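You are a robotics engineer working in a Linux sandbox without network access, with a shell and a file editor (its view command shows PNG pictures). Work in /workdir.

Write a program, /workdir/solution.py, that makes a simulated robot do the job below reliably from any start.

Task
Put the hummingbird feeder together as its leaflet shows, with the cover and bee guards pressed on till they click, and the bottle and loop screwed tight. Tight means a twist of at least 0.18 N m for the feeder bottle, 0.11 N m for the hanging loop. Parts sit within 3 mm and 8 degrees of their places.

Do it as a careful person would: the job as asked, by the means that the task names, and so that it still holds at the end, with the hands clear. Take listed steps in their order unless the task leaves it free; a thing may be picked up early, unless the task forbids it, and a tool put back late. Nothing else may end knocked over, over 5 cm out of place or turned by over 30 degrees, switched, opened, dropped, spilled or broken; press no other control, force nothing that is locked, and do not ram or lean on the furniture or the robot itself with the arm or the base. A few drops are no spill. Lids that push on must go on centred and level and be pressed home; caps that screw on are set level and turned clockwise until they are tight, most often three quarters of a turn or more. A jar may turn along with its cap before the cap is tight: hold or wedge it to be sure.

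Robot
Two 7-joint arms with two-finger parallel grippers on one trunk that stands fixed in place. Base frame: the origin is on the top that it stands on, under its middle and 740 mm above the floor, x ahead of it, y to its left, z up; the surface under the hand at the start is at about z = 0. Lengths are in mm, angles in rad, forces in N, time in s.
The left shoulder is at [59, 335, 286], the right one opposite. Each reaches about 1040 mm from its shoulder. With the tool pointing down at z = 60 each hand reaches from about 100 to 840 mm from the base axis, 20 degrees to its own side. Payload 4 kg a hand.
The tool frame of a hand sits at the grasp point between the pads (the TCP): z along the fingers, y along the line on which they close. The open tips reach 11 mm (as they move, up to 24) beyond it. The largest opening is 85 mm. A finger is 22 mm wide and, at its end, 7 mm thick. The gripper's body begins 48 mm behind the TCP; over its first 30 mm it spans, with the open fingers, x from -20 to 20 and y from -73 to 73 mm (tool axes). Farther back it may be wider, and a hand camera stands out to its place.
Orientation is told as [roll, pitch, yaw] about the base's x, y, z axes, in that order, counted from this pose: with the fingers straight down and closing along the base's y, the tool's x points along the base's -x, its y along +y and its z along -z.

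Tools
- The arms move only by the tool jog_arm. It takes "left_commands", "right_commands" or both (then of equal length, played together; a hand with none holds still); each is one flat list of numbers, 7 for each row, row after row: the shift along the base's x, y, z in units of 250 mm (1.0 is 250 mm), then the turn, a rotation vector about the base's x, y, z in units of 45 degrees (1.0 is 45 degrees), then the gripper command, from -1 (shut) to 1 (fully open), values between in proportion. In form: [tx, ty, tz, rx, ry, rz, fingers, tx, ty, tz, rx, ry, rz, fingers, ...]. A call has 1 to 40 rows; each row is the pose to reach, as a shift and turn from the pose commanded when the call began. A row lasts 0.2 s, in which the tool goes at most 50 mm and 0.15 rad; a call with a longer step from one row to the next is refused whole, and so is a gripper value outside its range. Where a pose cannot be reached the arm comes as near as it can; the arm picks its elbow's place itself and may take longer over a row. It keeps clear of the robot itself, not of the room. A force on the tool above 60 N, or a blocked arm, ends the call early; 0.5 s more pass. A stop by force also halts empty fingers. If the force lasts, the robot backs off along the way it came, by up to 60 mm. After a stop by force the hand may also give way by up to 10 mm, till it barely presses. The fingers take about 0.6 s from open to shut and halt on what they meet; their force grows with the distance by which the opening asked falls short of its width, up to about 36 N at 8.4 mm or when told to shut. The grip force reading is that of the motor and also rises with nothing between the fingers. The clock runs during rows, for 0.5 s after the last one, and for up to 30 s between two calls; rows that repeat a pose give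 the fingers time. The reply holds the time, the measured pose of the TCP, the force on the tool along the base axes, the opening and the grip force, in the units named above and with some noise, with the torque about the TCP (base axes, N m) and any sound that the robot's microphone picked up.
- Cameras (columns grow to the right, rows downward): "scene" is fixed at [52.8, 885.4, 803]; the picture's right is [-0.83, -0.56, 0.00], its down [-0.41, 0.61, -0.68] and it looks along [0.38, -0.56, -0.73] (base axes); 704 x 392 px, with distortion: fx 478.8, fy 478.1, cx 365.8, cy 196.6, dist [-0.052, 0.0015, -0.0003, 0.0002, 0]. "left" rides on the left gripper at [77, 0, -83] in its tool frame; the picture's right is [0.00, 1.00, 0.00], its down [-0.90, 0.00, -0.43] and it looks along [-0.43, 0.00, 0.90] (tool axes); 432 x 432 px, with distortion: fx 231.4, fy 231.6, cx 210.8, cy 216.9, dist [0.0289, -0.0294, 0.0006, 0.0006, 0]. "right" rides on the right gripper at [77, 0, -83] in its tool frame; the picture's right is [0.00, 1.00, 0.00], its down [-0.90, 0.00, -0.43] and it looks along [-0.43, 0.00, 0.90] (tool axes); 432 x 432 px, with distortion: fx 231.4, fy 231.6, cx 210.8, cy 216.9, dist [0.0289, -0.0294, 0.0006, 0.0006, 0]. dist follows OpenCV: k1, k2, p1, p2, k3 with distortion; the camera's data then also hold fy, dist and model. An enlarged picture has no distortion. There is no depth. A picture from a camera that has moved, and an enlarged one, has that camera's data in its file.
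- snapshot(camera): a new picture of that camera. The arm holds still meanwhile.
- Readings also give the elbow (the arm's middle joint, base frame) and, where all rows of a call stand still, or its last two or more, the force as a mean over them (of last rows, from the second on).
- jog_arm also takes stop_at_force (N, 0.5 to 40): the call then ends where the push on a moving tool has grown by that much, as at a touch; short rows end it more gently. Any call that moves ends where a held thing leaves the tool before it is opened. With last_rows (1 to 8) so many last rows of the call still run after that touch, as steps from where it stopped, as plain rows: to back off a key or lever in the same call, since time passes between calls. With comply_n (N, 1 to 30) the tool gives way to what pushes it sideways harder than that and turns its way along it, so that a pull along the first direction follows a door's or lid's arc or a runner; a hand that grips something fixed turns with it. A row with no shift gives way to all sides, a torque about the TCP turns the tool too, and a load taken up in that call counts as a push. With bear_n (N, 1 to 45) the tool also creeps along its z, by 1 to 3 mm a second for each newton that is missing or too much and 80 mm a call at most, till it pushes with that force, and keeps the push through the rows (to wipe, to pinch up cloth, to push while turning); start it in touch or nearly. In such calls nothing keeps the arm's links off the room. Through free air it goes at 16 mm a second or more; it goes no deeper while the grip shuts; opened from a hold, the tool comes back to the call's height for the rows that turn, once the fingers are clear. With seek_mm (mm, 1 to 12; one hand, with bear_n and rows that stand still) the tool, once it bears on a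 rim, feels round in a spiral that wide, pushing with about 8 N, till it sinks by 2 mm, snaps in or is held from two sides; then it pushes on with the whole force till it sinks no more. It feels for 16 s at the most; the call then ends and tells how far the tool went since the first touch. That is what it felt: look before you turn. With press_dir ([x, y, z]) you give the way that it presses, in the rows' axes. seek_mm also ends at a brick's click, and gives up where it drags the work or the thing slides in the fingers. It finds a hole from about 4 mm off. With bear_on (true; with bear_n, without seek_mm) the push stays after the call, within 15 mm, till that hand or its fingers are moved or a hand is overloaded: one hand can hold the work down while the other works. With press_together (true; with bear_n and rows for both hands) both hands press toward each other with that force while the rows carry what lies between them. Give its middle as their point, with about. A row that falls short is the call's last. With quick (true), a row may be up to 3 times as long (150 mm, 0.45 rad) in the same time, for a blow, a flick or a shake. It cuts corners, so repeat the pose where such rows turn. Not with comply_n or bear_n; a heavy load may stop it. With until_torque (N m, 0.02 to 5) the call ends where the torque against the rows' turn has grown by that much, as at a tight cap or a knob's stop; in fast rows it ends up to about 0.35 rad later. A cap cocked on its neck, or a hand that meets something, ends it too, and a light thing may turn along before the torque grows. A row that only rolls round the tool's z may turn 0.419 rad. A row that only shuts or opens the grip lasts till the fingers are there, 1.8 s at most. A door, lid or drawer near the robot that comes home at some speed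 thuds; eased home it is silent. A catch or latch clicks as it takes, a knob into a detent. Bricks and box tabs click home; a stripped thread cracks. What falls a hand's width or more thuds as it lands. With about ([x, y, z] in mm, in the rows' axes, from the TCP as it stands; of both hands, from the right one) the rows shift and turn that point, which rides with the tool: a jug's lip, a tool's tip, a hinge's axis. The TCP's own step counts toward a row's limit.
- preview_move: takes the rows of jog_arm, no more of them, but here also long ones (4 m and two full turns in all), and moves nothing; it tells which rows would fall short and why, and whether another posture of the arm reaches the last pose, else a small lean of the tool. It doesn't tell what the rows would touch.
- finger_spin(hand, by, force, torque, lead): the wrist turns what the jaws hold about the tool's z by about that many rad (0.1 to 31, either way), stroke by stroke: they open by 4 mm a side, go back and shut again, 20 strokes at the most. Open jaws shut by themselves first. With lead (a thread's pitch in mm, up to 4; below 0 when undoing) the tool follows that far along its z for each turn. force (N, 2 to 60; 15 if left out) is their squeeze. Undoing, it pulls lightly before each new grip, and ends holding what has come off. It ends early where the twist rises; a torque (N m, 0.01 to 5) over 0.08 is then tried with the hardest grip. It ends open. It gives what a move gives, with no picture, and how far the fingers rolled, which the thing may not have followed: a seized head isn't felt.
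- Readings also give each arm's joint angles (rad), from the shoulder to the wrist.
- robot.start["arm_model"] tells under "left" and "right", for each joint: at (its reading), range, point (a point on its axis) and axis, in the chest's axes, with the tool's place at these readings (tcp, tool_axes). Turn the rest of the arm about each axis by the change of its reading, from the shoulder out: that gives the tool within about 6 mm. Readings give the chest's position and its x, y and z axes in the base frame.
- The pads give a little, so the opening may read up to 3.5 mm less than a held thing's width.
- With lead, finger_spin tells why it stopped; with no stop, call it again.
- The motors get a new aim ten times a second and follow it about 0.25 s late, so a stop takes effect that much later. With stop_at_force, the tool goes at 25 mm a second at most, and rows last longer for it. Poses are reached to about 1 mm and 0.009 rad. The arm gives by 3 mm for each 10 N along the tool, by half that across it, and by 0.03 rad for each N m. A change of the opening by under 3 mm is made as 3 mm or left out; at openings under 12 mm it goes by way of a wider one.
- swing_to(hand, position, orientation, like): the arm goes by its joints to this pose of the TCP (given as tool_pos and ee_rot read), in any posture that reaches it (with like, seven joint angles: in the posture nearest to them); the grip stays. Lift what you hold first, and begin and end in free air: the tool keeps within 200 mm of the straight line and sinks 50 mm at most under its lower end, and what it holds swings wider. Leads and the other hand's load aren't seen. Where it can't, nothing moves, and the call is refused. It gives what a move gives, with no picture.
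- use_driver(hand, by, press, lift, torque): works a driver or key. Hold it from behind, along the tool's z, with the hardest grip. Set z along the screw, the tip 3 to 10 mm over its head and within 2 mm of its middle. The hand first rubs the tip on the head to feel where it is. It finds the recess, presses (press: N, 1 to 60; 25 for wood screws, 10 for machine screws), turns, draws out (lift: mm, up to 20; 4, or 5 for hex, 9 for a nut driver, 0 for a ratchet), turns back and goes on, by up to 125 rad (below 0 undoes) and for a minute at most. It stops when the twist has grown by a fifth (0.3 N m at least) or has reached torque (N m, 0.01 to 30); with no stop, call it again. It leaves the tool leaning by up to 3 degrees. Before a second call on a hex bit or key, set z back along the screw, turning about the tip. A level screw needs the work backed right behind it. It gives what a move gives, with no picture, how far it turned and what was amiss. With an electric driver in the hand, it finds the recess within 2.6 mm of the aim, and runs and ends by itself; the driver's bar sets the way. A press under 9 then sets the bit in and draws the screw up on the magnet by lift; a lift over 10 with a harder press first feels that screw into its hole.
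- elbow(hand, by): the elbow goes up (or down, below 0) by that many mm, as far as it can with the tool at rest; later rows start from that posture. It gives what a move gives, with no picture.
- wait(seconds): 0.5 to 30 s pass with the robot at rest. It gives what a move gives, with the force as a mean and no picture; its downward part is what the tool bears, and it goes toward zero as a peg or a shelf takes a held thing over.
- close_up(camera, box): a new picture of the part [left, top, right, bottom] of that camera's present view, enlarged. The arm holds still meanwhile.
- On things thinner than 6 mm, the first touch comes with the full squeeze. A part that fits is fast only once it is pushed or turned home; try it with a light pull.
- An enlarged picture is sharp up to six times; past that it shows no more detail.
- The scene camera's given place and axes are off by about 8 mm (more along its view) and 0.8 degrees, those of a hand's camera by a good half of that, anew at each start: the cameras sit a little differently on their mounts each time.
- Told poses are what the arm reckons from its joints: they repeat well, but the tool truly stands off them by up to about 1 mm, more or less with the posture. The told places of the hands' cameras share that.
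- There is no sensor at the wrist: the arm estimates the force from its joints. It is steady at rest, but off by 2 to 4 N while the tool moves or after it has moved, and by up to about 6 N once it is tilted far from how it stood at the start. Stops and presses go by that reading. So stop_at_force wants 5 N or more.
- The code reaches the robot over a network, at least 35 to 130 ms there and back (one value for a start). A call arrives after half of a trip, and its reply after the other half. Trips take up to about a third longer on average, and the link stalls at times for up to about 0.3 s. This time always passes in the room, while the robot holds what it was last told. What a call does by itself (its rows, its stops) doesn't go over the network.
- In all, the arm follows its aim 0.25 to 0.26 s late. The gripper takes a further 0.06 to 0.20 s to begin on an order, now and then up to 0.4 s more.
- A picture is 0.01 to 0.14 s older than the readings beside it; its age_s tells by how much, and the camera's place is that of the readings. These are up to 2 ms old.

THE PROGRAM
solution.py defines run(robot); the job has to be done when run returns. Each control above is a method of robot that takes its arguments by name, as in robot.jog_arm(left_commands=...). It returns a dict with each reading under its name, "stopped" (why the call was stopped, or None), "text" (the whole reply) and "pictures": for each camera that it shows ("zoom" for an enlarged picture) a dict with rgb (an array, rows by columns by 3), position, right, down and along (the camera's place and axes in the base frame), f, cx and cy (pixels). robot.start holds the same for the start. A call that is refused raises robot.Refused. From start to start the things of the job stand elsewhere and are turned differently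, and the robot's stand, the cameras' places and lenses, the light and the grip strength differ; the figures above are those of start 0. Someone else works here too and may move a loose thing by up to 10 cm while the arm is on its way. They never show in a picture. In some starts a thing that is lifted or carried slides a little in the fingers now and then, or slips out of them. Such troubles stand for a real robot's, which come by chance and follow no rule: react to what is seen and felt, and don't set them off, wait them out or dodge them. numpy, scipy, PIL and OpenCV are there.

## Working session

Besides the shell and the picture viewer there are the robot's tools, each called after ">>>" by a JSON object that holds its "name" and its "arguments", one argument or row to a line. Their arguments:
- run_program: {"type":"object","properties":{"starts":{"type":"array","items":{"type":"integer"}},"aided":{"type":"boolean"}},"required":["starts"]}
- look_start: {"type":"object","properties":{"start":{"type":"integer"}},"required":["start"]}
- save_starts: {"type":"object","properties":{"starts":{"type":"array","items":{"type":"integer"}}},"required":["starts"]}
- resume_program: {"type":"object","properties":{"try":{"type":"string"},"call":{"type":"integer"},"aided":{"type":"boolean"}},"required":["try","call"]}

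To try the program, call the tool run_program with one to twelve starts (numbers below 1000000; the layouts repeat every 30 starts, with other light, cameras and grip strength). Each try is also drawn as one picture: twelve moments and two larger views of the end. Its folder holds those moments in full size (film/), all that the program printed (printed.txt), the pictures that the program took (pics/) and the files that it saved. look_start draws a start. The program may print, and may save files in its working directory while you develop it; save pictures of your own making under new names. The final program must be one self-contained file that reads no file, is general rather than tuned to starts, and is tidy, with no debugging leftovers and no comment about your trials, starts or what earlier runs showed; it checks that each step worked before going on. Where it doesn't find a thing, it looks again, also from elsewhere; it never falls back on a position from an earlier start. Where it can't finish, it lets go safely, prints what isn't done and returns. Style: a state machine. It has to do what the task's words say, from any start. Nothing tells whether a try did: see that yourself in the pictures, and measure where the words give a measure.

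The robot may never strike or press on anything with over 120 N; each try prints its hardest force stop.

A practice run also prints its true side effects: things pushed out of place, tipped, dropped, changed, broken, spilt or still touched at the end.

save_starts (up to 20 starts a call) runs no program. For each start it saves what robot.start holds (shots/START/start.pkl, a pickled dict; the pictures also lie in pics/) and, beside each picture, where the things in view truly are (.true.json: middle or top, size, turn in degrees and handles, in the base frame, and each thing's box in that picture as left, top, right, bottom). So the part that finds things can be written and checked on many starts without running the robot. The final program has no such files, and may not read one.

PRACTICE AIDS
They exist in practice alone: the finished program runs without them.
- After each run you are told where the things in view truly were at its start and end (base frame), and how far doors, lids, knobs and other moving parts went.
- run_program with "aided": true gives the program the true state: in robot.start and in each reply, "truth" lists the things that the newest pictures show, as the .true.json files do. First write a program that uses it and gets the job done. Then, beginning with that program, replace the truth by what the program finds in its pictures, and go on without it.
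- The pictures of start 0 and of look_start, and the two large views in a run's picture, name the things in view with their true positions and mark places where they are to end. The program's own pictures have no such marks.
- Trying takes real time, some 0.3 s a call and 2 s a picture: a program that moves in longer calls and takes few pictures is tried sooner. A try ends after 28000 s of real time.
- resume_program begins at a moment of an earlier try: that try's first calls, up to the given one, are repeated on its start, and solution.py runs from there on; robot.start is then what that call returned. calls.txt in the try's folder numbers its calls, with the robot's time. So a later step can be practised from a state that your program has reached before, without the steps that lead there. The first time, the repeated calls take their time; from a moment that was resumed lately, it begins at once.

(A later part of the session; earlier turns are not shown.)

View /workdir/runs/045_start4/film.png

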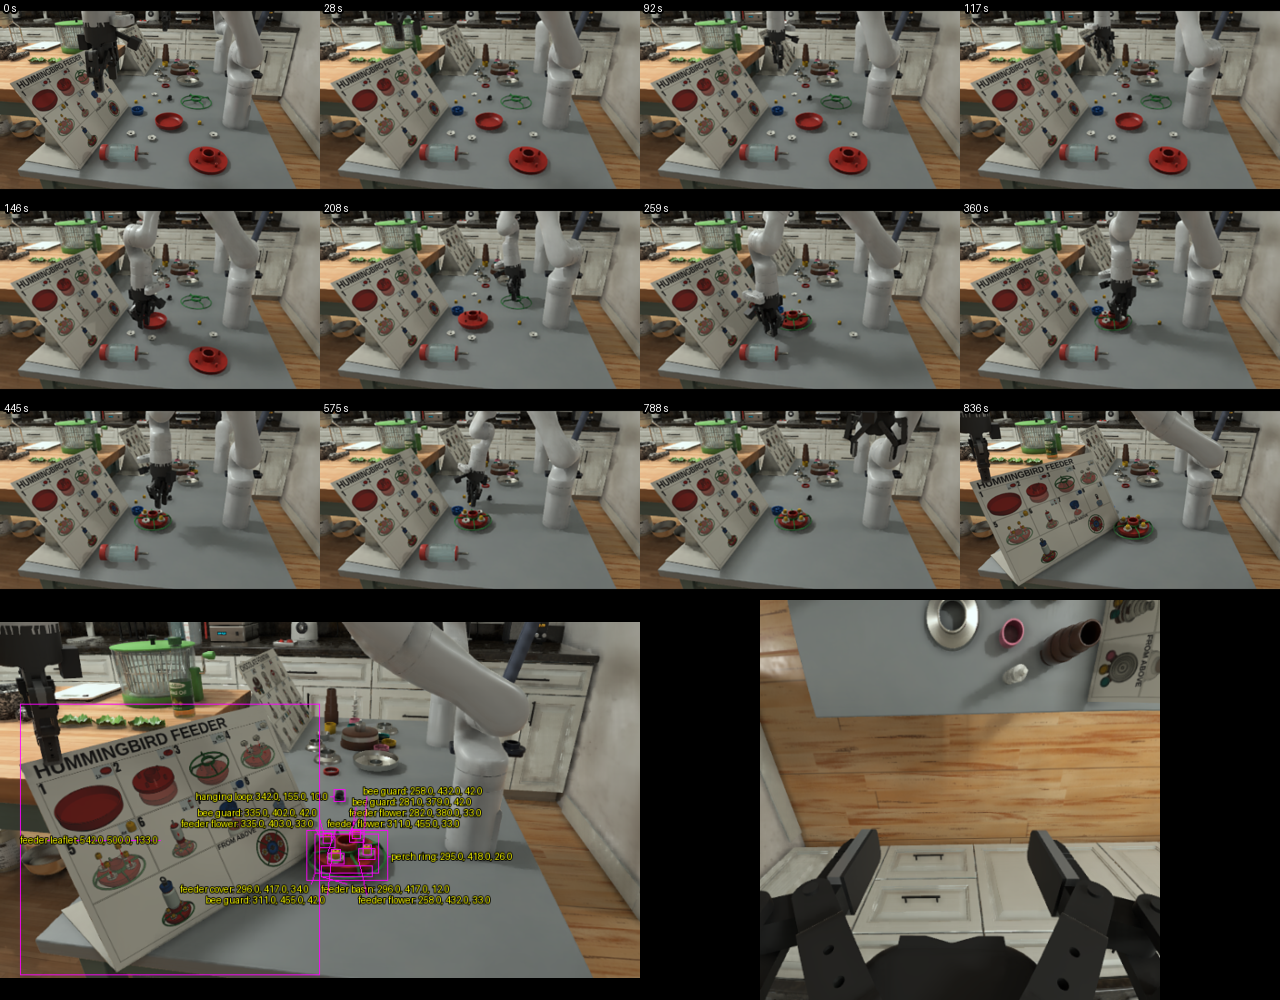

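```bash
cd /workdir && wc -l src/* && cat src/a_head.py src/d_parts.py src/g_bench.py
```

```text
  117 src/a_head.py
  247 src/b_arm.py
  101 src/c_view.py
  181 src/d_parts.py
  192 src/e_overview.py
  176 src/f_fit.py
  167 src/g_bench.py
  273 src/h_hand.py
  142 src/i_eye.py
  434 src/j_job.py
 2030 total
"""Puts the hummingbird feeder together in the order of its leaflet.

The left hand does the work, guided by its own camera. The right hand holds the feeder
against turning while the bottle and the loop are tightened, and measures their twist.
Lengths are in mm, angles in rad, forces in N.
"""
import functools
import heapq
import itertools
import math
from contextlib import suppress
from dataclasses import dataclass
from enum import Enum, auto

import cv2
import numpy as np
from scipy import ndimage, optimize
from scipy.spatial.transform import Rotation

PI, TAU = math.pi, math.tau
UP = np.array([0.0, 0.0, 1.0])
NO_COLUMNS = np.empty((0, 4))    # things are mapped as upright columns: x, y, radius, top


class Trouble(Exception):
    """A step did not work as planned; it may be tried again."""


class Lost(Trouble):
    """A part is not where it was last seen."""


class Blocked(Trouble):
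    """The map shows no way for the hand."""


# --------------------------------------------------------------------------- geometry

def wrap(angle, period=TAU):
    return (angle + period / 2) % period - period / 2


def norm(v):
    return float(np.linalg.norm(v))


def heading(angle):
    return np.array([math.cos(angle), math.sin(angle), 0.0])


def turn_z(a):
    c, s = math.cos(a), math.sin(a)
    return np.array([[c, -s, 0], [s, c, 0], [0, 0, 1.0]])


def turn_y(a):
    c, s = math.cos(a), math.sin(a)
    return np.array([[c, 0, s], [0, 1.0, 0], [-s, 0, c]])


def rotation(vector):
    return Rotation.from_rotvec(vector).as_matrix()


def rotation_vector(matrix):
    return Rotation.from_matrix(matrix).as_rotvec()


def circle(radius, z, count=72):
    a = np.arange(count) * TAU / count
    return np.c_[radius * np.cos(a), radius * np.sin(a), np.full(count, float(z))]


@dataclass
class Frame:
    """A place and three axes (the columns of R)."""
    p: np.ndarray
    R: np.ndarray

    def __matmul__(self, other):
        return Frame(self.p + self.R @ other.p, self.R @ other.R)

    def inverse(self):
        return Frame(-self.R.T @ self.p, self.R.T)

    def apply(self, points):
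        return self.p + np.asarray(points, float) @ self.R.T

    def moved(self, shift):
        return Frame(self.p + shift, self.R)

    def back(self, distance):
        return self.moved(-distance * self.R[:, 2])

    @property
    def yaw(self):
        return math.atan2(-self.R[0, 1], self.R[1, 1])

    @property
    def lean(self):
        """For a tool: how far it is tipped about its closing line; above 0 its camera goes up."""
        z = turn_z(-self.yaw) @ self.R[:, 2]
        return math.atan2(-z[0], -z[2])


ORIGIN = Frame(np.zeros(3), np.eye(3))
FINGERS_DOWN = np.diag([-1.0, 1.0, -1.0])


def tool_pose(p, yaw, lean=0.0):
    return Frame(np.array(p, float), turn_z(yaw) @ turn_y(lean) @ FINGERS_DOWN)


def upright(p, yaw=0.0):
    return Frame(np.array(p, float), turn_z(yaw))


# --------------------------------------------------------------------------- the parts

PORT_CIRCLE = 41.0


def lathe(*profile, at=(0, 0, 0), count=48):
    """The corners of a turned piece, from pairs of radius and height."""
    return np.vstack([circle(radius, z, count) for radius, z in profile]) + at


def spun(cue, points, count, first=0.0):
    return [(cue, points @ turn_z(first + k * TAU / count).T) for k in range(count)]


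def hoop(cue, radius, thickness, count):
    section = circle(thickness, 0, 10)[:, [0, 2, 1]] + [radius, 0, 0]
    return spun(cue, np.vstack([section, section @ turn_z(TAU / count).T]), count)


def bar(inner, outer, low, high):
    return np.array([(x, y, z) for x in (inner, outer) for y in (-1.9, 1.9) for z in (low, high)])


# Each shape is a list of convex pieces with the cue that shows their edges (None: it only hides what is behind).
SHAPES = {
    "basin": [("red", lathe((45, 0), (54.4, 12), (54.9, 23.2), (54.3, 24), count=72))],
    "cover": [("red", lathe((58.5, 0), (58.9, 10.8), count=72)), ("red", lathe((20, 11), (20, 32))),
              ("hole", lathe((16, 33)))]
    + [piece for post in spun("red", lathe((3.7, 17), (3.7, 23), at=(PORT_CIRCLE, 0, 0), count=16), 4)
       for piece in (post, ("hole", lathe((1.4, 24), at=[*post[1].mean(0)[:2], 0], count=16)))],
    "perch ring": [(cue, points + [0, 0, 2.6]) for cue, points in hoop("green", 71.9, 2.4, 32)]
    + spun("green", bar(22, 64, 16, 20), 4, PI / 4) + spun(None, bar(62, 74, 4, 19), 4, PI / 4)
    + [("green", lathe((24.2, 14), (24.2, 24)))],
    "flower": spun(None, lathe((8.3, 0), (8.3, 9), at=(6.8, 0, 0)), 5)
    + spun("white", lathe((8.3, 10), at=(6.8, 0, 0)), 5) + [("hole", lathe((4.55, 7)))],
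    "bee guard": [("yellow", lathe((7.4, 0), (7.4, 11), (5.4, 14))), ("hole", lathe((2, 14)))],
    "bottle": [("red", lathe((24.2, 0), (24.2, 16.8))), (None, lathe((22, 17), (28.5, 30), (28.5, 96), (22, 106))),
               ("rich", lathe((22.8, 106.5), (22.8, 110), (21.5, 111))), ("pale", lathe((4, 111.5), (4, 133.5))),
               ("pale", lathe((4, 133.5), (4, 144.2), (3.1, 145)))],
    "ant moat": [("blue", lathe((23.8, 0), (26.9, 21.3), (26, 22.2))), ("hole", lathe((4.5, 22)))],
    "hanging loop": [("black", lathe((9.9, 0), (9.9, 16.4)))]
    + [(cue, points[:, [2, 0, 1]] + [0, 0, 27.9]) for cue, points in hoop("black", 11, 2.9, 16)],
}


@dataclass(frozen=True)
class Kind:
    """A sort of part. Its own frame has z along its axis and the origin in the middle of its foot."""
    name: str
    count: int
    bulk: tuple            # discs (radius, from z, to z) that cover it
    seat: float            # the height of its foot in the finished feeder
    width: float           # where the fingers take it
    wall: tuple            # the heights between which they take it; their tips go down to the lower
    opening: float
    period: float = 0.0    # the turn after which it looks the same; 0 for a round part
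    rests: tuple = ()      # how it may lie (roll, rise of its axis, height of its middle); set down, it settles to the last

    @property
    def radius(self):
        return max(radius for radius, _, _ in self.bulk)

    @property
    def height(self):
        return self.bulk[-1][2]

    @property
    def gaps(self):
        """The least and most that the opening may read in a good hold."""
        return max(self.width - 4, 1.5), self.width + 3.5

    @property
    def shape(self):
        return SHAPES[self.name]


BASIN = Kind("basin", 1, ((55, 0, 24),), 0, 4.5, (13, 24), 24)
COVER = Kind("cover", 1, ((59, 0, 11), (45, 11, 24), (20, 24, 33)), 17, 39, (17, 33), 54, PI / 2)
PERCH = Kind("perch ring", 1, ((74.5, 0, 24),), 14, 48.5, (17, 24), 62, PI / 2)
FLOWER = Kind("flower", 4, ((15, 0, 10),), 28, 30, (2, 7), 44, TAU / 5)
GUARD = Kind("bee guard", 4, ((7.5, 0, 14),), 35, 15, (5.5, 11), 31, rests=((0, 0.085, 7.2),))
BOTTLE = Kind("bottle", 1, ((28, 0, 111), (4, 111, 145)), 38, 56, (90, 106), 76, rests=((0, 0, 28),))
MOAT = Kind("ant moat", 1, ((27, 0, 22),), 149, 53.5, (7, 21), 70)
LOOP = Kind("hanging loop", 1, ((10, 0, 17), (14, 17, 42)), 171, 20, (6.5, 16), 38, PI,
            rests=((0, 0, 10), (0.7, -0.07, 9.8), (-0.7, -0.07, 9.8), (0, -0.28, 8.3)))
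KINDS = (BASIN, COVER, PERCH, FLOWER, GUARD, BOTTLE, MOAT, LOOP)


@dataclass(frozen=True)
class Fitting:
    """How a kind of part goes on. The heights are those of its foot over the table."""
    rim: float       # it rests this high if it misses
    caught: float    # below this it has gone in
    goal: float      # the hand takes it this far
    hop: float       # the step of the search for its place
    aside: float     # how far the hand stands aside to see past it
    pitch: float = 0.0
    torque: float = 0.0    # the twist to tighten it with, in N m, well above the least that is asked


FITTINGS = {
    COVER: Fitting(24, 21, 17, 1.5, 85),
    PERCH: Fitting(36, 30, 20, 1.5, 0),
    FLOWER: Fitting(41, 36, 32.5, 0.9, 28),
    GUARD: Fitting(41, 38.5, 35, 0.9, 28),
    BOTTLE: Fitting(50, 48.2, 44, 1.2, 60, pitch=4, torque=0.33),
    MOAT: Fitting(183, 158, 148, 0.9, 45),
    LOOP: Fitting(183, 179.5, 175, 0.8, 30, pitch=2, torque=0.24),
}


def lying(kind, middle, bearing, rest=None):
    """The frame of a part on its side, its top toward the bearing."""
    roll, rise, z = rest or kind.rests[0]
    axes = turn_z(bearing) @ turn_y(PI / 2 - rise) @ turn_z(roll)
    return Frame(np.array([middle[0], middle[1], z]) - axes[:, 2] * kind.height / 2, axes)


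@dataclass(eq=False)
class Part:
    kind: Kind
    frame: Frame
    troubles: int = 0
    sure: bool = False    # seen from near by

    @property
    def middle(self):
        return self.frame.apply([0, 0, self.kind.height / 2])

    @property
    def stands(self):
        return self.frame.R[2, 2] > 0.7

    @property
    def upside_down(self):
        return self.frame.R[2, 2] < -0.7

    @property
    def bearing(self):
        """Where the top of a lying part points."""
        return math.atan2(self.frame.R[1, 2], self.frame.R[0, 2])

    @property
    def opening(self):
        return self.kind.opening + 6 * (not self.stands)

    def balls(self):
        """Balls (x, y, z, radius) in its own frame that cover it."""
        balls = []
        for radius, low, high in self.kind.bulk:
            size = min(radius, (high - low) / 2)
            for z in np.linspace(low + size, high - size, math.ceil((high - low) / size) - 1):
                ring = circle(radius - size, z, 1 if radius == size else math.ceil(4 * (radius - size) / size) + 4)
                balls += [(*c, size) for c in ring]
        return np.array(balls)

    def columns(self):
        """Upright columns (x, y, radius, top) that cover it where it is."""
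        if self.stands:
            return np.array([(*self.frame.p[:2], r, self.frame.p[2] + top) for r, _, top in self.kind.bulk])
        balls = self.balls()
        centres = self.frame.apply(balls[:, :3])
        return np.c_[centres[:, :2], balls[:, 3], centres[:, 2] + balls[:, 3]]


def clearance(poses, balls, columns):
    """For each pose, the least distance between balls that ride on the tool and upright columns."""
    places = np.array([pose.apply(balls[:, :3]) for pose in poses])
    least = np.full(len(poses), 60.0)
    for k, centres in enumerate(places):
        low, high = centres[:, :2].min(0) - 105, centres[:, :2].max(0) + 105
        near = columns[np.all((columns[:, :2] + columns[:, 2:3] > low)
                              & (columns[:, :2] - columns[:, 2:3] < high), 1)]
        if len(near):
            aside = np.hypot(centres[:, :1] - near[:, 0], centres[:, 1:2] - near[:, 1]) - near[:, 2]
            above = centres[:, 2:] - near[:, 3]
            apart = np.hypot(np.maximum(aside, 0), np.maximum(above, 0)) - balls[:, 3:]
            least[k] = min(least[k], apart.min())
    return least




# --------------------------------------------------------------------------- what stands where

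MAP_LOW, MAP_HIGH = (-60, -450), (800, 800)
FAR_SIDE = -300    # to the right of this the working hand hardly reaches
ROBOT_COLUMNS = np.array([[60, 335, 48, 340], [60, -335, 48, 340], [0, 0, 70, 500]], float)


class Feeder:
    """The parts that are together so far, each with its place in the feeder's frame."""

    def __init__(self):
        self.frame, self.places, self.turn_known = None, [], True

    def count(self, kind):
        return sum(other is kind for other, _ in self.places)

    def open_places(self, kind):
        """Where a part of this kind is still to go."""
        points = circle(PORT_CIRCLE, kind.seat, 4) if kind.count > 1 else [UP * kind.seat]
        return [upright(point) for point in points
                if not any(other is kind and norm(place.p - point) < 1 for other, place in self.places)]

    def parts(self):
        return [Part(kind, self.frame @ place) for kind, place in self.places]

    def shape(self, *shown):
        """Its pieces. Only those of the kinds named show their edges; the others just hide what is behind them."""
        pieces = []
        for kind, place in self.places:
            if kind in shown:
                pieces += [(cue, place.apply(points)) for cue, points in kind.shape]
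            elif kind is FLOWER:
                pieces.append((None, place.apply(lathe((16, 0), (16, 10)))))
            elif kind is not BASIN:
                pieces += [(None, place.apply(points)) for cue, points in kind.shape if cue != "hole"]
        return pieces


class Bench:
    """The loose parts, the feeder, the other things and the bare table top."""

    def __init__(self):
        self.parts, self.feeder, self.site = [], Feeder(), None
        self.room = self.sure_room = ROBOT_COLUMNS    # with and without the specks that may be errors of depth
        self.far_side = []                            # clouds of points from the helper's camera
        self.mistakes, self.margins = [], None

    def loose(self, kind):
        return [part for part in self.parts if part.kind is kind]

    def columns(self, without=None, feeder=True):
        parts = [part for part in self.parts if part is not without] + (self.feeder.parts() if feeder else [])
        return np.vstack([self.room] + [part.columns() for part in parts])

    def read(self, views, gains, clouds):
        """Makes the map anew from wide views and the points that they show in depth."""
        overview = Overview(views, gains, MAP_LOW, MAP_HIGH, ROBOT_COLUMNS[:1])
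        self.follow_feeder(overview)
        together, before, self.parts = self.feeder.parts(), self.parts, []
        tall = room_columns(clouds, together)

        def doubts(hit):
            return len(same_as(hit, self.mistakes)), not same_as(hit, before), hit.middle[1] < FAR_SIDE

        for kind in KINDS:
            wanted = kind.count - self.feeder.count(kind)
            hits = sorted(overview.find(kind) if wanted else [], key=doubts)
            self.parts += [hit for hit in hits if plausible(hit, self.parts + together, tall)][:wanted]
        for part in self.parts:
            for old in same_as(part, before):
                part.troubles, part.sure = old.troubles, old.sure
        self.room, self.sure_room = (self.room_from(clouds + self.far_side, least) for least in (1, 5))
        self.margins = overview.table_margins(self.parts + together)

    def room_from(self, clouds, least):
        """The columns of the robot and of the other things. Any within the feeder are errors of depth."""
        together = self.feeder.parts()
        columns = room_columns(clouds, self.parts + together, least)
        if together:
            columns = columns[distances(columns, np.vstack([part.columns() for part in together])) > 0]
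        return np.vstack([ROBOT_COLUMNS, columns])

    def follow_feeder(self, overview):
        """Finds the feeder by its widest part, in case it has been moved."""
        feeder = self.feeder
        kind = next((kind for kind in (PERCH, COVER, BASIN) if feeder.count(kind)), None)
        for hit in overview.find(kind, kind.seat)[:1] if kind else []:
            if 8 < norm(hit.frame.p - feeder.frame.p) < 150:
                feeder.frame, feeder.turn_known = upright(hit.frame.p, feeder.frame.yaw), False
                self.site = hit.frame.p

    def forget_specks(self):
        """Keeps only the sure columns of the room; tells whether that changes anything."""
        changed, self.room = len(self.room) > len(self.sure_room), self.sure_room
        return changed

    def spots(self, shoulder, radius, step):
        """Points with that much table round them, where the hand can work from straight above."""
        x, y = np.mgrid[MAP_LOW[0]:MAP_HIGH[0]:step, MAP_LOW[1]:MAP_HIGH[1]:step]
        points = np.c_[x.ravel(), y.ravel(), np.zeros(x.size)]
        cells = ((points[:, :2] - MAP_LOW) / CELL).astype(int)
        reach = np.hypot(*(points - shoulder)[:, :2].T)
        ahead = points[:, 0] > 170 + 0.4 * np.maximum(0, 100 - points[:, 1])
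        keep = (self.margins[cells[:, 1], cells[:, 0]] > radius) & (reach > 275) & (reach < 580) & ahead
        return points[keep], reach[keep]

    def free_spots(self, shoulder, part, radius):
        """Places (cost, point) to lay a part aside, clear of the other things and of the site."""
        points, reach = self.spots(shoulder, max(radius + 12, 35), 16)
        room = np.minimum(distances(points, self.columns(part)), np.hypot(*(points - self.site)[:, :2].T) - 90) - radius
        costs = (((reach - 380) / 200) ** 2 + np.maximum(0, 45 - room) / 15
                 + np.hypot(*(points - part.frame.p)[:, :2].T) / 400)
        order = [k for k in np.argsort(costs) if room[k] > 8]
        return [(costs[k], points[k]) for k in order[:150]]

    def site_cost(self, points, part):
        """What it costs to build at these points on account of a loose part: 1 or more to lay it aside."""
        gap = distances(points, part.columns())
        if part.kind is BASIN:
            return np.zeros(len(points))
        if part.kind in (COVER, PERCH):
            return np.where(gap < 66, math.inf, np.maximum(0, 80 - gap) / 30)
        return np.where(gap < (100 if part.kind in (BOTTLE, LOOP) else 86), {BOTTLE: 5, LOOP: 2}.get(part.kind, 1), 0)

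    def choose_site(self, shoulder, other_shoulder):
        """Where to build: easy for both arms, with as few parts to lay aside as may be."""
        points, reach = self.spots(shoulder, 62, 8)
        room = np.minimum(distances(points, self.sure_room), distances(points, self.room) + 40)
        tall = distances(points, self.sure_room[self.sure_room[:, 3] > 90])
        across = np.hypot(*(points - other_shoulder)[:, :2].T)
        costs = (((reach - 410) / 130) ** 2 + (np.maximum(0, 590 - across) / 80) ** 2
                 + (np.maximum(0, across - 780) / 80) ** 2 + (np.maximum(0, 140 - room) / 25) ** 2
                 + (np.maximum(0, 175 - tall) / 25) ** 2 + sum(self.site_cost(points, part) for part in self.parts))
        costs[(reach < 320) | (room < 100)] = math.inf
        if not np.isfinite(costs).any():
            raise Lost("there is no room to build the feeder")
        self.site = points[costs.argmin()]

    def in_the_way(self, part):
        """The parts to lay aside first: those on the site of the basin, and those that crowd a troublesome part."""
        return [other for other in self.parts if other is not part and (
            part.kind is BASIN and self.site_cost(self.site[None], other)[0] >= 1
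            or part.troubles > other.troubles + 1 and gap_between(part, other) < 35)]


def distances(points, columns):
    """For each point, how far the nearest column stands from it."""
    return np.array([(np.hypot(*(columns[:, :2] - point[:2]).T) - columns[:, 2]).min(initial=999) for point in points])


def gap_between(part, other):
    own = part.columns()
    return (distances(own, other.columns()) - own[:, 2]).min()


def same_as(part, others):
    return [other for other in others if other.kind is part.kind and norm(other.middle - part.middle) < 20]


def plausible(part, others, tall):
    """Whether a likely part lies on the table in a place that nothing else takes."""
    own, overhang = part.columns(), 16 if part.kind is BOTTLE else 6
    over = tall[tall[:, 3] > own[:, 3].max() + 30]
    crowded = np.sum(distances(over, own) < 6) > 2 + part.kind.radius / 4
    return not crowded and all(gap_between(part, other) > -overhang for other in others)
```

```bash
cd /workdir && cat src/h_hand.py src/i_eye.py
```

```text
# --------------------------------------------------------------------------- planning moves

YAWS = np.arange(24) * TAU / 24
LEANS = np.radians([0, 10, -10, 18, -18, 26, -26, 34, -34, 42, -42])
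PAD = 11.0             # half the width of a finger
LEVEL_KINDS = (FLOWER, GUARD, MOAT)    # go on only with the fingers straight down
SMALL_KINDS = (GUARD, LOOP)            # may come to rest in many ways
DETOUR = 4.0           # the cost of a grasp after which a part has to be laid down and taken anew
GIVE = 0.3             # how far the arm gives along the tool for each newton
FIRST_TWIST, LAST_TWIST = -0.6, -5.6   # the tool's yaw against its bearing at the ends of a screwing stroke


@dataclass
class Option:
    """One way to do a thing: the hand travels to near, and works at pose with the fingers at most that far open."""
    cost: float
    near: Frame
    pose: Frame
    opening: float
    detail: object = None


def alike(a, b, distance, angle):
    return norm(a.p - b.p) < distance and np.trace(a.R.T @ b.R) > 1 + 2 * math.cos(angle)


def at_height(polar, z):
    return np.r_[polar[:2], z, polar[3:]]


def headroom(pose, balls):
    """How far the bulky balls stay above the table."""
    return (pose.apply(balls[:, :3])[:, 2] - balls[:, 3] + 8 * (balls[:, 3] < 7)).min()


def grip_pose(point, width, yaw, lean, past):
    """The tool pose with the lower corner of the tips at the height of the point, and that far past it."""
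    pose, side = tool_pose([0, 0, 0], yaw, lean), math.copysign(1, lean)
    return pose.moved(point + side * past * heading(yaw) - pose.R @ [-side * PAD, 0, tip_reach(width)])


def centring(lean, depth):
    """How far past a point the tips' corner goes, for the pads to be centred on it that much higher up."""
    sin, cos = abs(math.sin(lean)), math.cos(lean)
    return min(PAD * cos, depth * (cos / (sin + 1e-9) - sin / cos) / 2)


def can_stand(hold):
    """Whether a part that sits like this in the tool's frame can be stood on the table."""
    standing = hold.inverse()
    return standing.R[2, 2] < 0.01 and headroom(standing, hand_balls(FULL_OPENING)) > 6


def standing_grasps(part):
    kind, frame = part.kind, part.frame
    first = {COVER: PI / 4, PERCH: 0.0, LOOP: PI / 2}.get(kind)
    yaws = YAWS if first is None else frame.yaw + first + np.arange(0, TAU - 0.1, kind.period)
    for yaw, lean in itertools.product(yaws, LEANS[-2:] if part.upside_down else LEANS):
        sin, (low, high) = abs(math.sin(lean)), kind.wall
        tips_z = max(1.7, low - 10 * sin) if kind in LEVEL_KINDS else low
        cost = 2 * sin + 2 * (lean != 0 and kind not in (BASIN, COVER, PERCH))
        for aside in (-53.5, 53.5) if kind is BASIN else (0,):
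            point = part.middle + UP * (tips_z - kind.height / 2) + aside * heading(yaw + PI / 2)
            yield cost, grip_pose(point, kind.width, yaw, lean, centring(lean, high - tips_z)), part.opening, kind.gaps


def lying_grasps(part):
    """Grasps that lean toward the part's top let it be stood up; the others serve to lay it elsewhere."""
    kind = part.kind
    gaps = (kind.gaps[0], 31.5) if kind is LOOP else kind.gaps    # its ring is wider than its nut
    for side, lean in itertools.product((1, -1), np.radians(np.arange(-40, 60, 7.5) + 2.5)):
        yaw = part.bearing + (side < 0) * PI
        if kind is BOTTLE:
            best, pose = 0.55, tool_pose(part.frame.apply([0, 0, 74]), yaw, side * lean)
        else:    # the tips reach about as far as its foot
            foot = part.frame.apply([0, 0, 4.5 if kind is LOOP else -2.5]) * [1, 1, 0] + 1.7 * UP
            best, pose = 0.8, grip_pose(foot, kind.width, yaw, side * lean, 2 * PAD * math.cos(lean))
        if can_stand(pose.inverse() @ part.frame):
            yield 2 * abs(lean - best), pose, part.opening, gaps
        elif kind is BOTTLE:
            yield DETOUR + abs(lean), pose, part.opening, gaps


def shifting_grasps(part):
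    """Grasps that serve to lay a small lying part elsewhere: best across its foot, at need from any side."""
    kind = part.kind
    for turn, lean, aside in itertools.product(YAWS, LEANS, (0, -6, 6)):
        askew = abs(math.sin(turn))
        along, width = (6.5, kind.width) if askew < 0.3 else (kind.height / 2, max(kind.height, 19))
        point = part.frame.apply([0, 0, along]) * [1, 1, 0] + 1.7 * UP + aside * heading(part.bearing + turn)
        pose = grip_pose(point, width, part.bearing + turn, lean, centring(lean, 7))
        cost = DETOUR + abs(lean) + 2 * askew + 3 * abs(math.sin(2 * turn)) + abs(aside) / 3
        yield cost, pose, width + 13, (kind.gaps[0] - 2, width + 9)


def grasps(part):
    """Options to take a part, each with the openings that then show a good hold."""
    if part.stands or part.upside_down:
        ways = standing_grasps(part)
    else:
        ways = [*lying_grasps(part), *(shifting_grasps(part) if part.kind in SMALL_KINDS else [])]
    back = 50 + max(part.kind.radius, 0 if part.stands else part.kind.height / 2 - 10)
    return [Option(cost, pose.back(back), pose, opening, gaps) for cost, pose, opening, gaps in ways]


def lookouts(part):
    """Options to look down at a part."""
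    point = part.middle + UP * (part.kind.height / 2 + 75)
    poses = [tool_pose(point, yaw, lean) for yaw in YAWS[::3] for lean in LEANS[:7]]
    return [Option(4 * DETOUR + 2 * abs(pose.lean), pose, pose, 60) for pose in poses]


class Hand(Arm):
    """An arm that finds its way among the things on the bench, and the part that it holds."""

    def __init__(self, link, side, bench):
        super().__init__(link, side)
        self.bench, self.held, self.hold = bench, None, ORIGIN
        self.width = self.least_gap = 0.0    # the opening at which the part was taken, and that at which it is gone

    @property
    def load(self):
        """Where the held part is."""
        return self.pose @ self.hold

    def ranked(self, options, columns):
        """The options that are within reach and clear of the columns as (cost, option), the easiest first."""
        twist = self.polar_now()[3]
        heap = [(option.cost + 0.05 * abs(self.polar(option.pose)[3] - twist), k, False) for k, option in enumerate(options)]
        heapq.heapify(heap)
        while heap:
            cost, k, judged = heapq.heappop(heap)
            option = options[k]
            if judged:
                yield cost, option
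                continue
            cost, balls = cost + max(self.strain(option.near), self.strain(option.pose)), hand_balls(option.opening)
            if cost < math.inf and headroom(option.pose, balls) > 8:
                room = clearance([option.pose] + line(option.pose, option.near, 20), balls, columns).min()
                if room > 1.5:
                    heapq.heappush(heap, (cost + (max(0, 14 - room) / 8) ** 2, k, True))

    def least_cost(self, options, columns):
        return next(self.ranked(options, columns), [math.inf])[0]

    def route(self, goal, gap, columns):
        """The lowest clear way to a pose: up, round the shoulder and down. None if there is none."""
        balls, margin, floor = hand_balls(gap), 10, 65
        if self.held:
            own = self.held.balls()
            balls = np.vstack([balls, np.c_[self.hold.apply(own[:, :3]), own[:, 3]]])
            margin, floor = (24 if self.held.kind is BASIN else 10), 36
        ends = [self.polar_now(), self.polar(goal)]
        low, high = sorted(end[2] for end in ends)
        heights = [*np.arange(high, max(high, 430) + 1, 15), *np.arange(high - 40, max(low, 240), -40)]
        # close by the trunk no height gives the full margin
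        tops = [self.from_polar(at_height(end, max(heights))) for end in ends]
        first, last = np.maximum(-4, clearance(tops, balls, columns) - 1)
        # turning while steeply leant would flip the wrist
        steep = max(ends[0][4], ends[1][4]) > 0.7 and abs(ends[1][3] - ends[0][3]) > 1
        for z, plumb, detour in itertools.product(heights, (True, False) if steep else (False,), (None, 380)):
            outer = inner = [at_height(end, z) for end in ends]
            if plumb:
                inner = [np.r_[0.7 * near[:3] + 0.3 * far[:3], near[3], 0] for near, far in (outer, outer[::-1])]
            corners = [outer[0], *(np.r_[detour or polar[0], polar[1:]] for polar in inner), outer[1]]
            level = [self.from_polar(corners[0])] + self.arc(corners, 14)
            steps = 2 * np.arange(len(level))
            margins = np.minimum(margin, np.minimum(first + steps, last + steps[::-1]))
            if (min(headroom(pose, balls) for pose in level) > floor and np.all(clearance(level, balls, columns) > margins)
                    and max(map(self.strain, level[1::3] + level[-1:])) < math.inf):
                return self.arc([ends[0], *corners, ends[1]])
        return None

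    def plan(self, options, clear_of=None, avoid=NO_COLUMNS):
        """The easiest option with the way to it, or None. At the work itself, only clear_of counts."""
        columns, failed = np.vstack([self.bench.columns(self.held), avoid]), []
        for _, option in self.ranked(options, columns if clear_of is None else clear_of):
            if len(failed) == 12:
                break
            if not any(alike(option.pose, pose, 30, 0.1) for pose in failed):
                path = self.route(option.near, option.opening, columns)
                if path and self.reaches(path + line(option.near, option.pose)):
                    return option, path
                failed.append(option.pose)
        return None

    def reach(self, options, clear_of=None, avoid=NO_COLUMNS):
        """Travels to the easiest option and returns it."""
        self.unflip()
        plan = self.plan(options, clear_of, avoid)
        if not plan:
            raise Blocked(f"the {self.side} hand finds no clear pose within reach")
        option, path = plan
        self.asked = 0 if self.held else option.opening
        why = self.follow(path)
        self.check_hold()
        if why:
            raise Trouble(f"the {self.side} hand did not get through: {why}")
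        self.raise_elbow()
        return option

    def travel(self, pose):
        return self.reach([Option(0, pose, pose, FULL_OPENING)])

    def check_hold(self):
        if self.held and self.gap < self.least_gap:
            part, self.held = self.held, None
            raise Lost(f"the {part.kind.name} has slipped out of the fingers")

    def close_at(self, pose, gaps, name):
        """Feels its way to the pose and shuts the fingers, to an opening between the two gaps."""
        opening = self.asked
        self.go(pose.back(42))
        if self.feel(pose, 8) and norm(self.pose.p - pose.p) > 2.5:
            self.go(pose.back(50))
            raise Trouble(f"the fingers met something on their way to the {name}")
        self.width = self.fingers(0)
        if not gaps[0] < self.width < gaps[1]:
            self.fingers(opening)
            self.go(pose.back(50))
            raise Trouble(f"the fingers did not get a good hold of the {name}")

    def grip(self, part, pose, gaps):
        """Takes the part; the closing fingers draw it to their middle."""
        self.close_at(pose, gaps, part.kind.name)
        self.held, self.hold = part, self.pose.inverse() @ part.frame
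        self.least_gap = min(0.7 * self.width - 1, gaps[0])
        self.hold.p[1] = (pose.inverse() @ part.frame).p[1]

    def ease(self):
        """Takes the push off what the tool bears on."""
        self.rise(GIVE * max(0.0, self.read("force")[2]))

    def let_go(self, gap, rise):
        self.ease()
        self.held = None
        self.fingers(gap)
        self.rise(rise)

    def bear(self, push):
        self.follow([self.aim] * 5, bear_n=push)

    def roll(self, angle, **options):
        """Turns about the upright through the TCP, clockwise below 0, and then stands still."""
        count = math.ceil(abs(angle) / 0.3)
        turns = [angle * k / count for k in range(1, count + 1)] + [angle] * 2
        why = self.follow([Frame(self.aim.p, turn_z(a) @ self.aim.R) for a in turns], **options)
        self.check_hold()
        if why:
            raise Trouble(f"the {self.side} hand could not turn: {why}")

    @property
    def stroke(self):
        """How far the wrist may still turn clockwise."""
        return self.polar_now()[3] - LAST_TWIST

    def regrip(self, angle):
        """Opens, turns back by the angle and takes the held part again."""
        part, kind = self.held, self.held.kind
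        part.frame, self.held = self.load, None
        pose = grip_pose(part.frame.p + UP * kind.wall[0], kind.width, self.aim.yaw, 0, PAD)
        self.ease()
        self.fingers(kind.opening)
        self.go(pose.back(7))
        self.roll(angle)
        self.go(Frame(pose.p, turn_z(angle) @ pose.R))
        self.width = self.fingers(0)
        if not kind.gaps[0] < self.width < kind.gaps[1]:
            raise Trouble(f"the fingers did not get a good hold of the {kind.name}")
        self.held, self.hold = part, self.pose.inverse() @ part.frame
        self.hold.p[1] = 0


# --------------------------------------------------------------------------- looking

FAR_STATIONS = [(520 + 20 * (-1) ** k, math.radians(35 - 11 * k), 370, -0.5, 0) for k in range(10)]
NEAR_STATIONS = [(250 + 20 * (-1) ** k, math.radians(20 * k - 65), 330, -PI, 0) for k in range(8)]
HELPER_STATIONS = [(480 + 20 * (-1) ** k, math.radians(46 - 11 * k), 400, -0.6, 0) for k in range(8)]


def turned(frame, angle, pivot):
    """The frame turned about the vertical through the height pivot of its own axis."""
    centre = frame.apply([0, 0, pivot])
    return Frame(centre + turn_z(angle) @ (frame.p - centre), turn_z(angle) @ frame.R)


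def find_upright(photo, shape, guess, hidden, reach, period=0.0, turn_known=False):
    """Fits an upright shape: its place first and then, unless it is round, its turn."""
    size = max(np.hypot(*points[:, :2].T).max() for _, points in shape)
    coarse = np.arange(0, period, 0.3) if period and size < 20 else [0.0]
    frame = photo.search(shape, [turned(guess, angle, 0) for angle in coarse], reach, hidden)
    if period and size >= 20 and not turn_known:
        frame = photo.fit(shape, frame, (3, 3, 0, 0, 0, 0), hidden).frame
        marks = [(cue if 30 < norm(points[:, :2].mean(0)) < 60 else None, points) for cue, points in shape]
        frame = photo.search(marks, [turned(frame, angle, 0) for angle in np.arange(-period / 2, period / 2, 0.025)], 0, hidden)
    return photo.fit(shape, frame, (3, 3, 0, 0, 0, 0.1 if period else 0), hidden)


def find_part(photo, kind, guess, reach):
    """Fits a loose part that rests much as the guess has it."""
    if Part(kind, guess).stands:
        return find_upright(photo, kind.shape, guess, photo.hand, reach, kind.period)
    pivot = kind.height / 2
    shape = [(None if cue == "pale" else cue, points) for cue, points in kind.shape if cue != "hole"]
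    if Part(kind, guess).upside_down:
        return find_upright(photo, shape + [("hole", lathe((5.8, 0)))], guess, photo.hand, reach)
    frames = [turned(guess, angle, pivot) for angle in np.arange(-10, 11) * min(0.067, 1.4 / pivot)]
    frame = photo.search(shape, frames, reach, photo.hand)
    return photo.fit(shape, frame, (3, 3, 0, 0, 0, 0.1), photo.hand, pivot=pivot)


def ways_to_rest(part):
    """Frames in which a part may rest about where it was seen; the small ones tumble when they fall."""
    kind, spot = part.kind, part.middle * [1, 1, 0]
    if kind not in SMALL_KINDS:
        return [part.frame]
    frames = [lying(kind, spot, part.bearing + k * TAU / 5, rest) for k in range(5) for rest in kind.rests]
    return frames + [upright(spot)] + [Frame(spot + UP * kind.height, turn_y(PI))] * (kind is GUARD)


class Eye:
    """The camera on the working hand."""

    def __init__(self, hand):
        self.hand, self.mount_error, self.gains = hand, ORIGIN, None
        self.lens = hand.link.robot.start["pictures"][hand.side]

    def photo(self, point, radius):
        """An enlarged picture of what lies within the radius of a point."""
        local = (self.hand.pose @ CAMERA_MOUNT @ self.mount_error).inverse().apply(point)
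        size, scale = len(self.lens["rgb"]), self.lens["f"] / local[2]
        half = min(size // 2 - 1, max(36, round(radius * scale)))
        centre = np.clip([self.lens["cx"], self.lens["cy"]] + scale * local[:2], half, size - half)
        picture = self.hand.picture([int(v) for v in (*(centre - half), *(centre + half))])
        photo = Photo(View(picture, self.mount_error, self.hand.gap), self.gains)
        if self.hand.held:
            photo.hand |= photo.mask([self.hand.load.apply(points) for _, points in self.hand.held.kind.shape], 1.5)
        return photo

    def sweep(self, shift):
        """Wide pictures of the whole bench, from two arcs high above it."""
        pictures = self.hand.tour(np.add(FAR_STATIONS + NEAR_STATIONS, [0, shift, 0, 0, 0]))
        self.gains = table_colour([View(picture, self.mount_error) for picture in pictures])
        return pictures

    def study(self, pictures):
        """Hands the bench the views of a sweep, with the points that they show in depth."""
        views = [View(picture, self.mount_error) for picture in pictures]
        clouds = depth_clouds(views[:len(FAR_STATIONS)]) + depth_clouds(views[len(FAR_STATIONS):])
        self.hand.bench.read(views, self.gains, clouds)

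    def calibrate(self, guard):
        """Finds how the camera sits on the hand, from photos of a bee guard from many sides."""
        hand, photos = self.hand, []
        views = [((0, 0), 66), ((50, 30), 100), ((30, -40), 170)]
        for twist in np.linspace(-5.4, -0.8, 5):
            views.reverse()
            for aside, height in views:
                pose = tool_pose(guard.frame.p + UP * (height + 20), hand.polar(guard.frame)[1] + twist)
                pose = pose.moved(-pose.R @ [*aside, 0])
                try:
                    hand.travel(pose)
                except Trouble:
                    continue
                photos.append(self.photo(guard.middle, 28))
        error, miss = mount_error(photos, GUARD.shape, guard.frame) if len(photos) >= 10 else (None, math.inf)
        if miss < 0.5:
            self.mount_error = error
        return miss < 0.5

    def locate(self, part):
        """Puts right the place of a loose part, from where the hand is."""
        kind = part.kind
        photo = self.photo(part.middle, max(kind.radius, kind.height / 2) + 18)
        fit = find_part(photo, kind, part.frame, 8)
        if fit.support < 0.9:
            others = [find_part(photo, kind, guess, 22) for guess in ways_to_rest(part)]
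            fit = max(fit, *others, key=lambda other: other.support + 0.08 * (other.frame.R[:, 2] @ part.frame.R[:, 2]))
        if fit.support < 0.52:
            self.hand.bench.mistakes.append(part)
            raise Lost(f"the {kind.name} is not where it was")
        part.frame, part.sure = fit.frame, True

    def locate_feeder(self):
        """Puts right the place and turn of the feeder, by the parts that are fast on its base."""
        feeder = self.hand.bench.feeder
        photo = self.photo(feeder.frame.apply([0, 0, 30]), 82)
        shape, period = (feeder.shape(COVER, GUARD), PI / 2) if feeder.count(COVER) else (feeder.shape(BASIN), 0)
        for reach in (6, 22):
            fit = find_upright(photo, shape, feeder.frame, photo.hand, reach, period, feeder.turn_known and reach == 6)
            if fit.support > 0.55 and fit.length > 50:
                feeder.frame, feeder.turn_known = fit.frame, True
                return photo
        raise Lost("the feeder is not where it was")

    def locate_rod(self):
        """Puts right the place of the feeder by its top, where the moat and the loop go."""
        feeder = self.hand.bench.feeder
        photo = self.photo(feeder.frame.apply([0, 0, 165]), 45)
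        frame, reach = feeder.frame, 14
        for kind in (MOAT, BOTTLE) if feeder.count(MOAT) else (BOTTLE,):
            fit = find_upright(photo, feeder.shape(kind), frame, photo.hand, reach)
            if fit.support < 0.45:
                raise Lost("the feeder is not where it was")
            frame, reach = fit.frame, 1.5
        feeder.frame = frame
        return photo

    def sees_in_place(self, photo, kind, place):
        """Whether the photo shows a part at its place on the feeder."""
        frame = self.hand.bench.feeder.frame @ place
        fit = find_upright(photo, kind.shape, frame, photo.hand, 5, kind.period, turn_known=True)
        return fit.support > 0.45 and norm(fit.frame.p - frame.p) < 2.5
```

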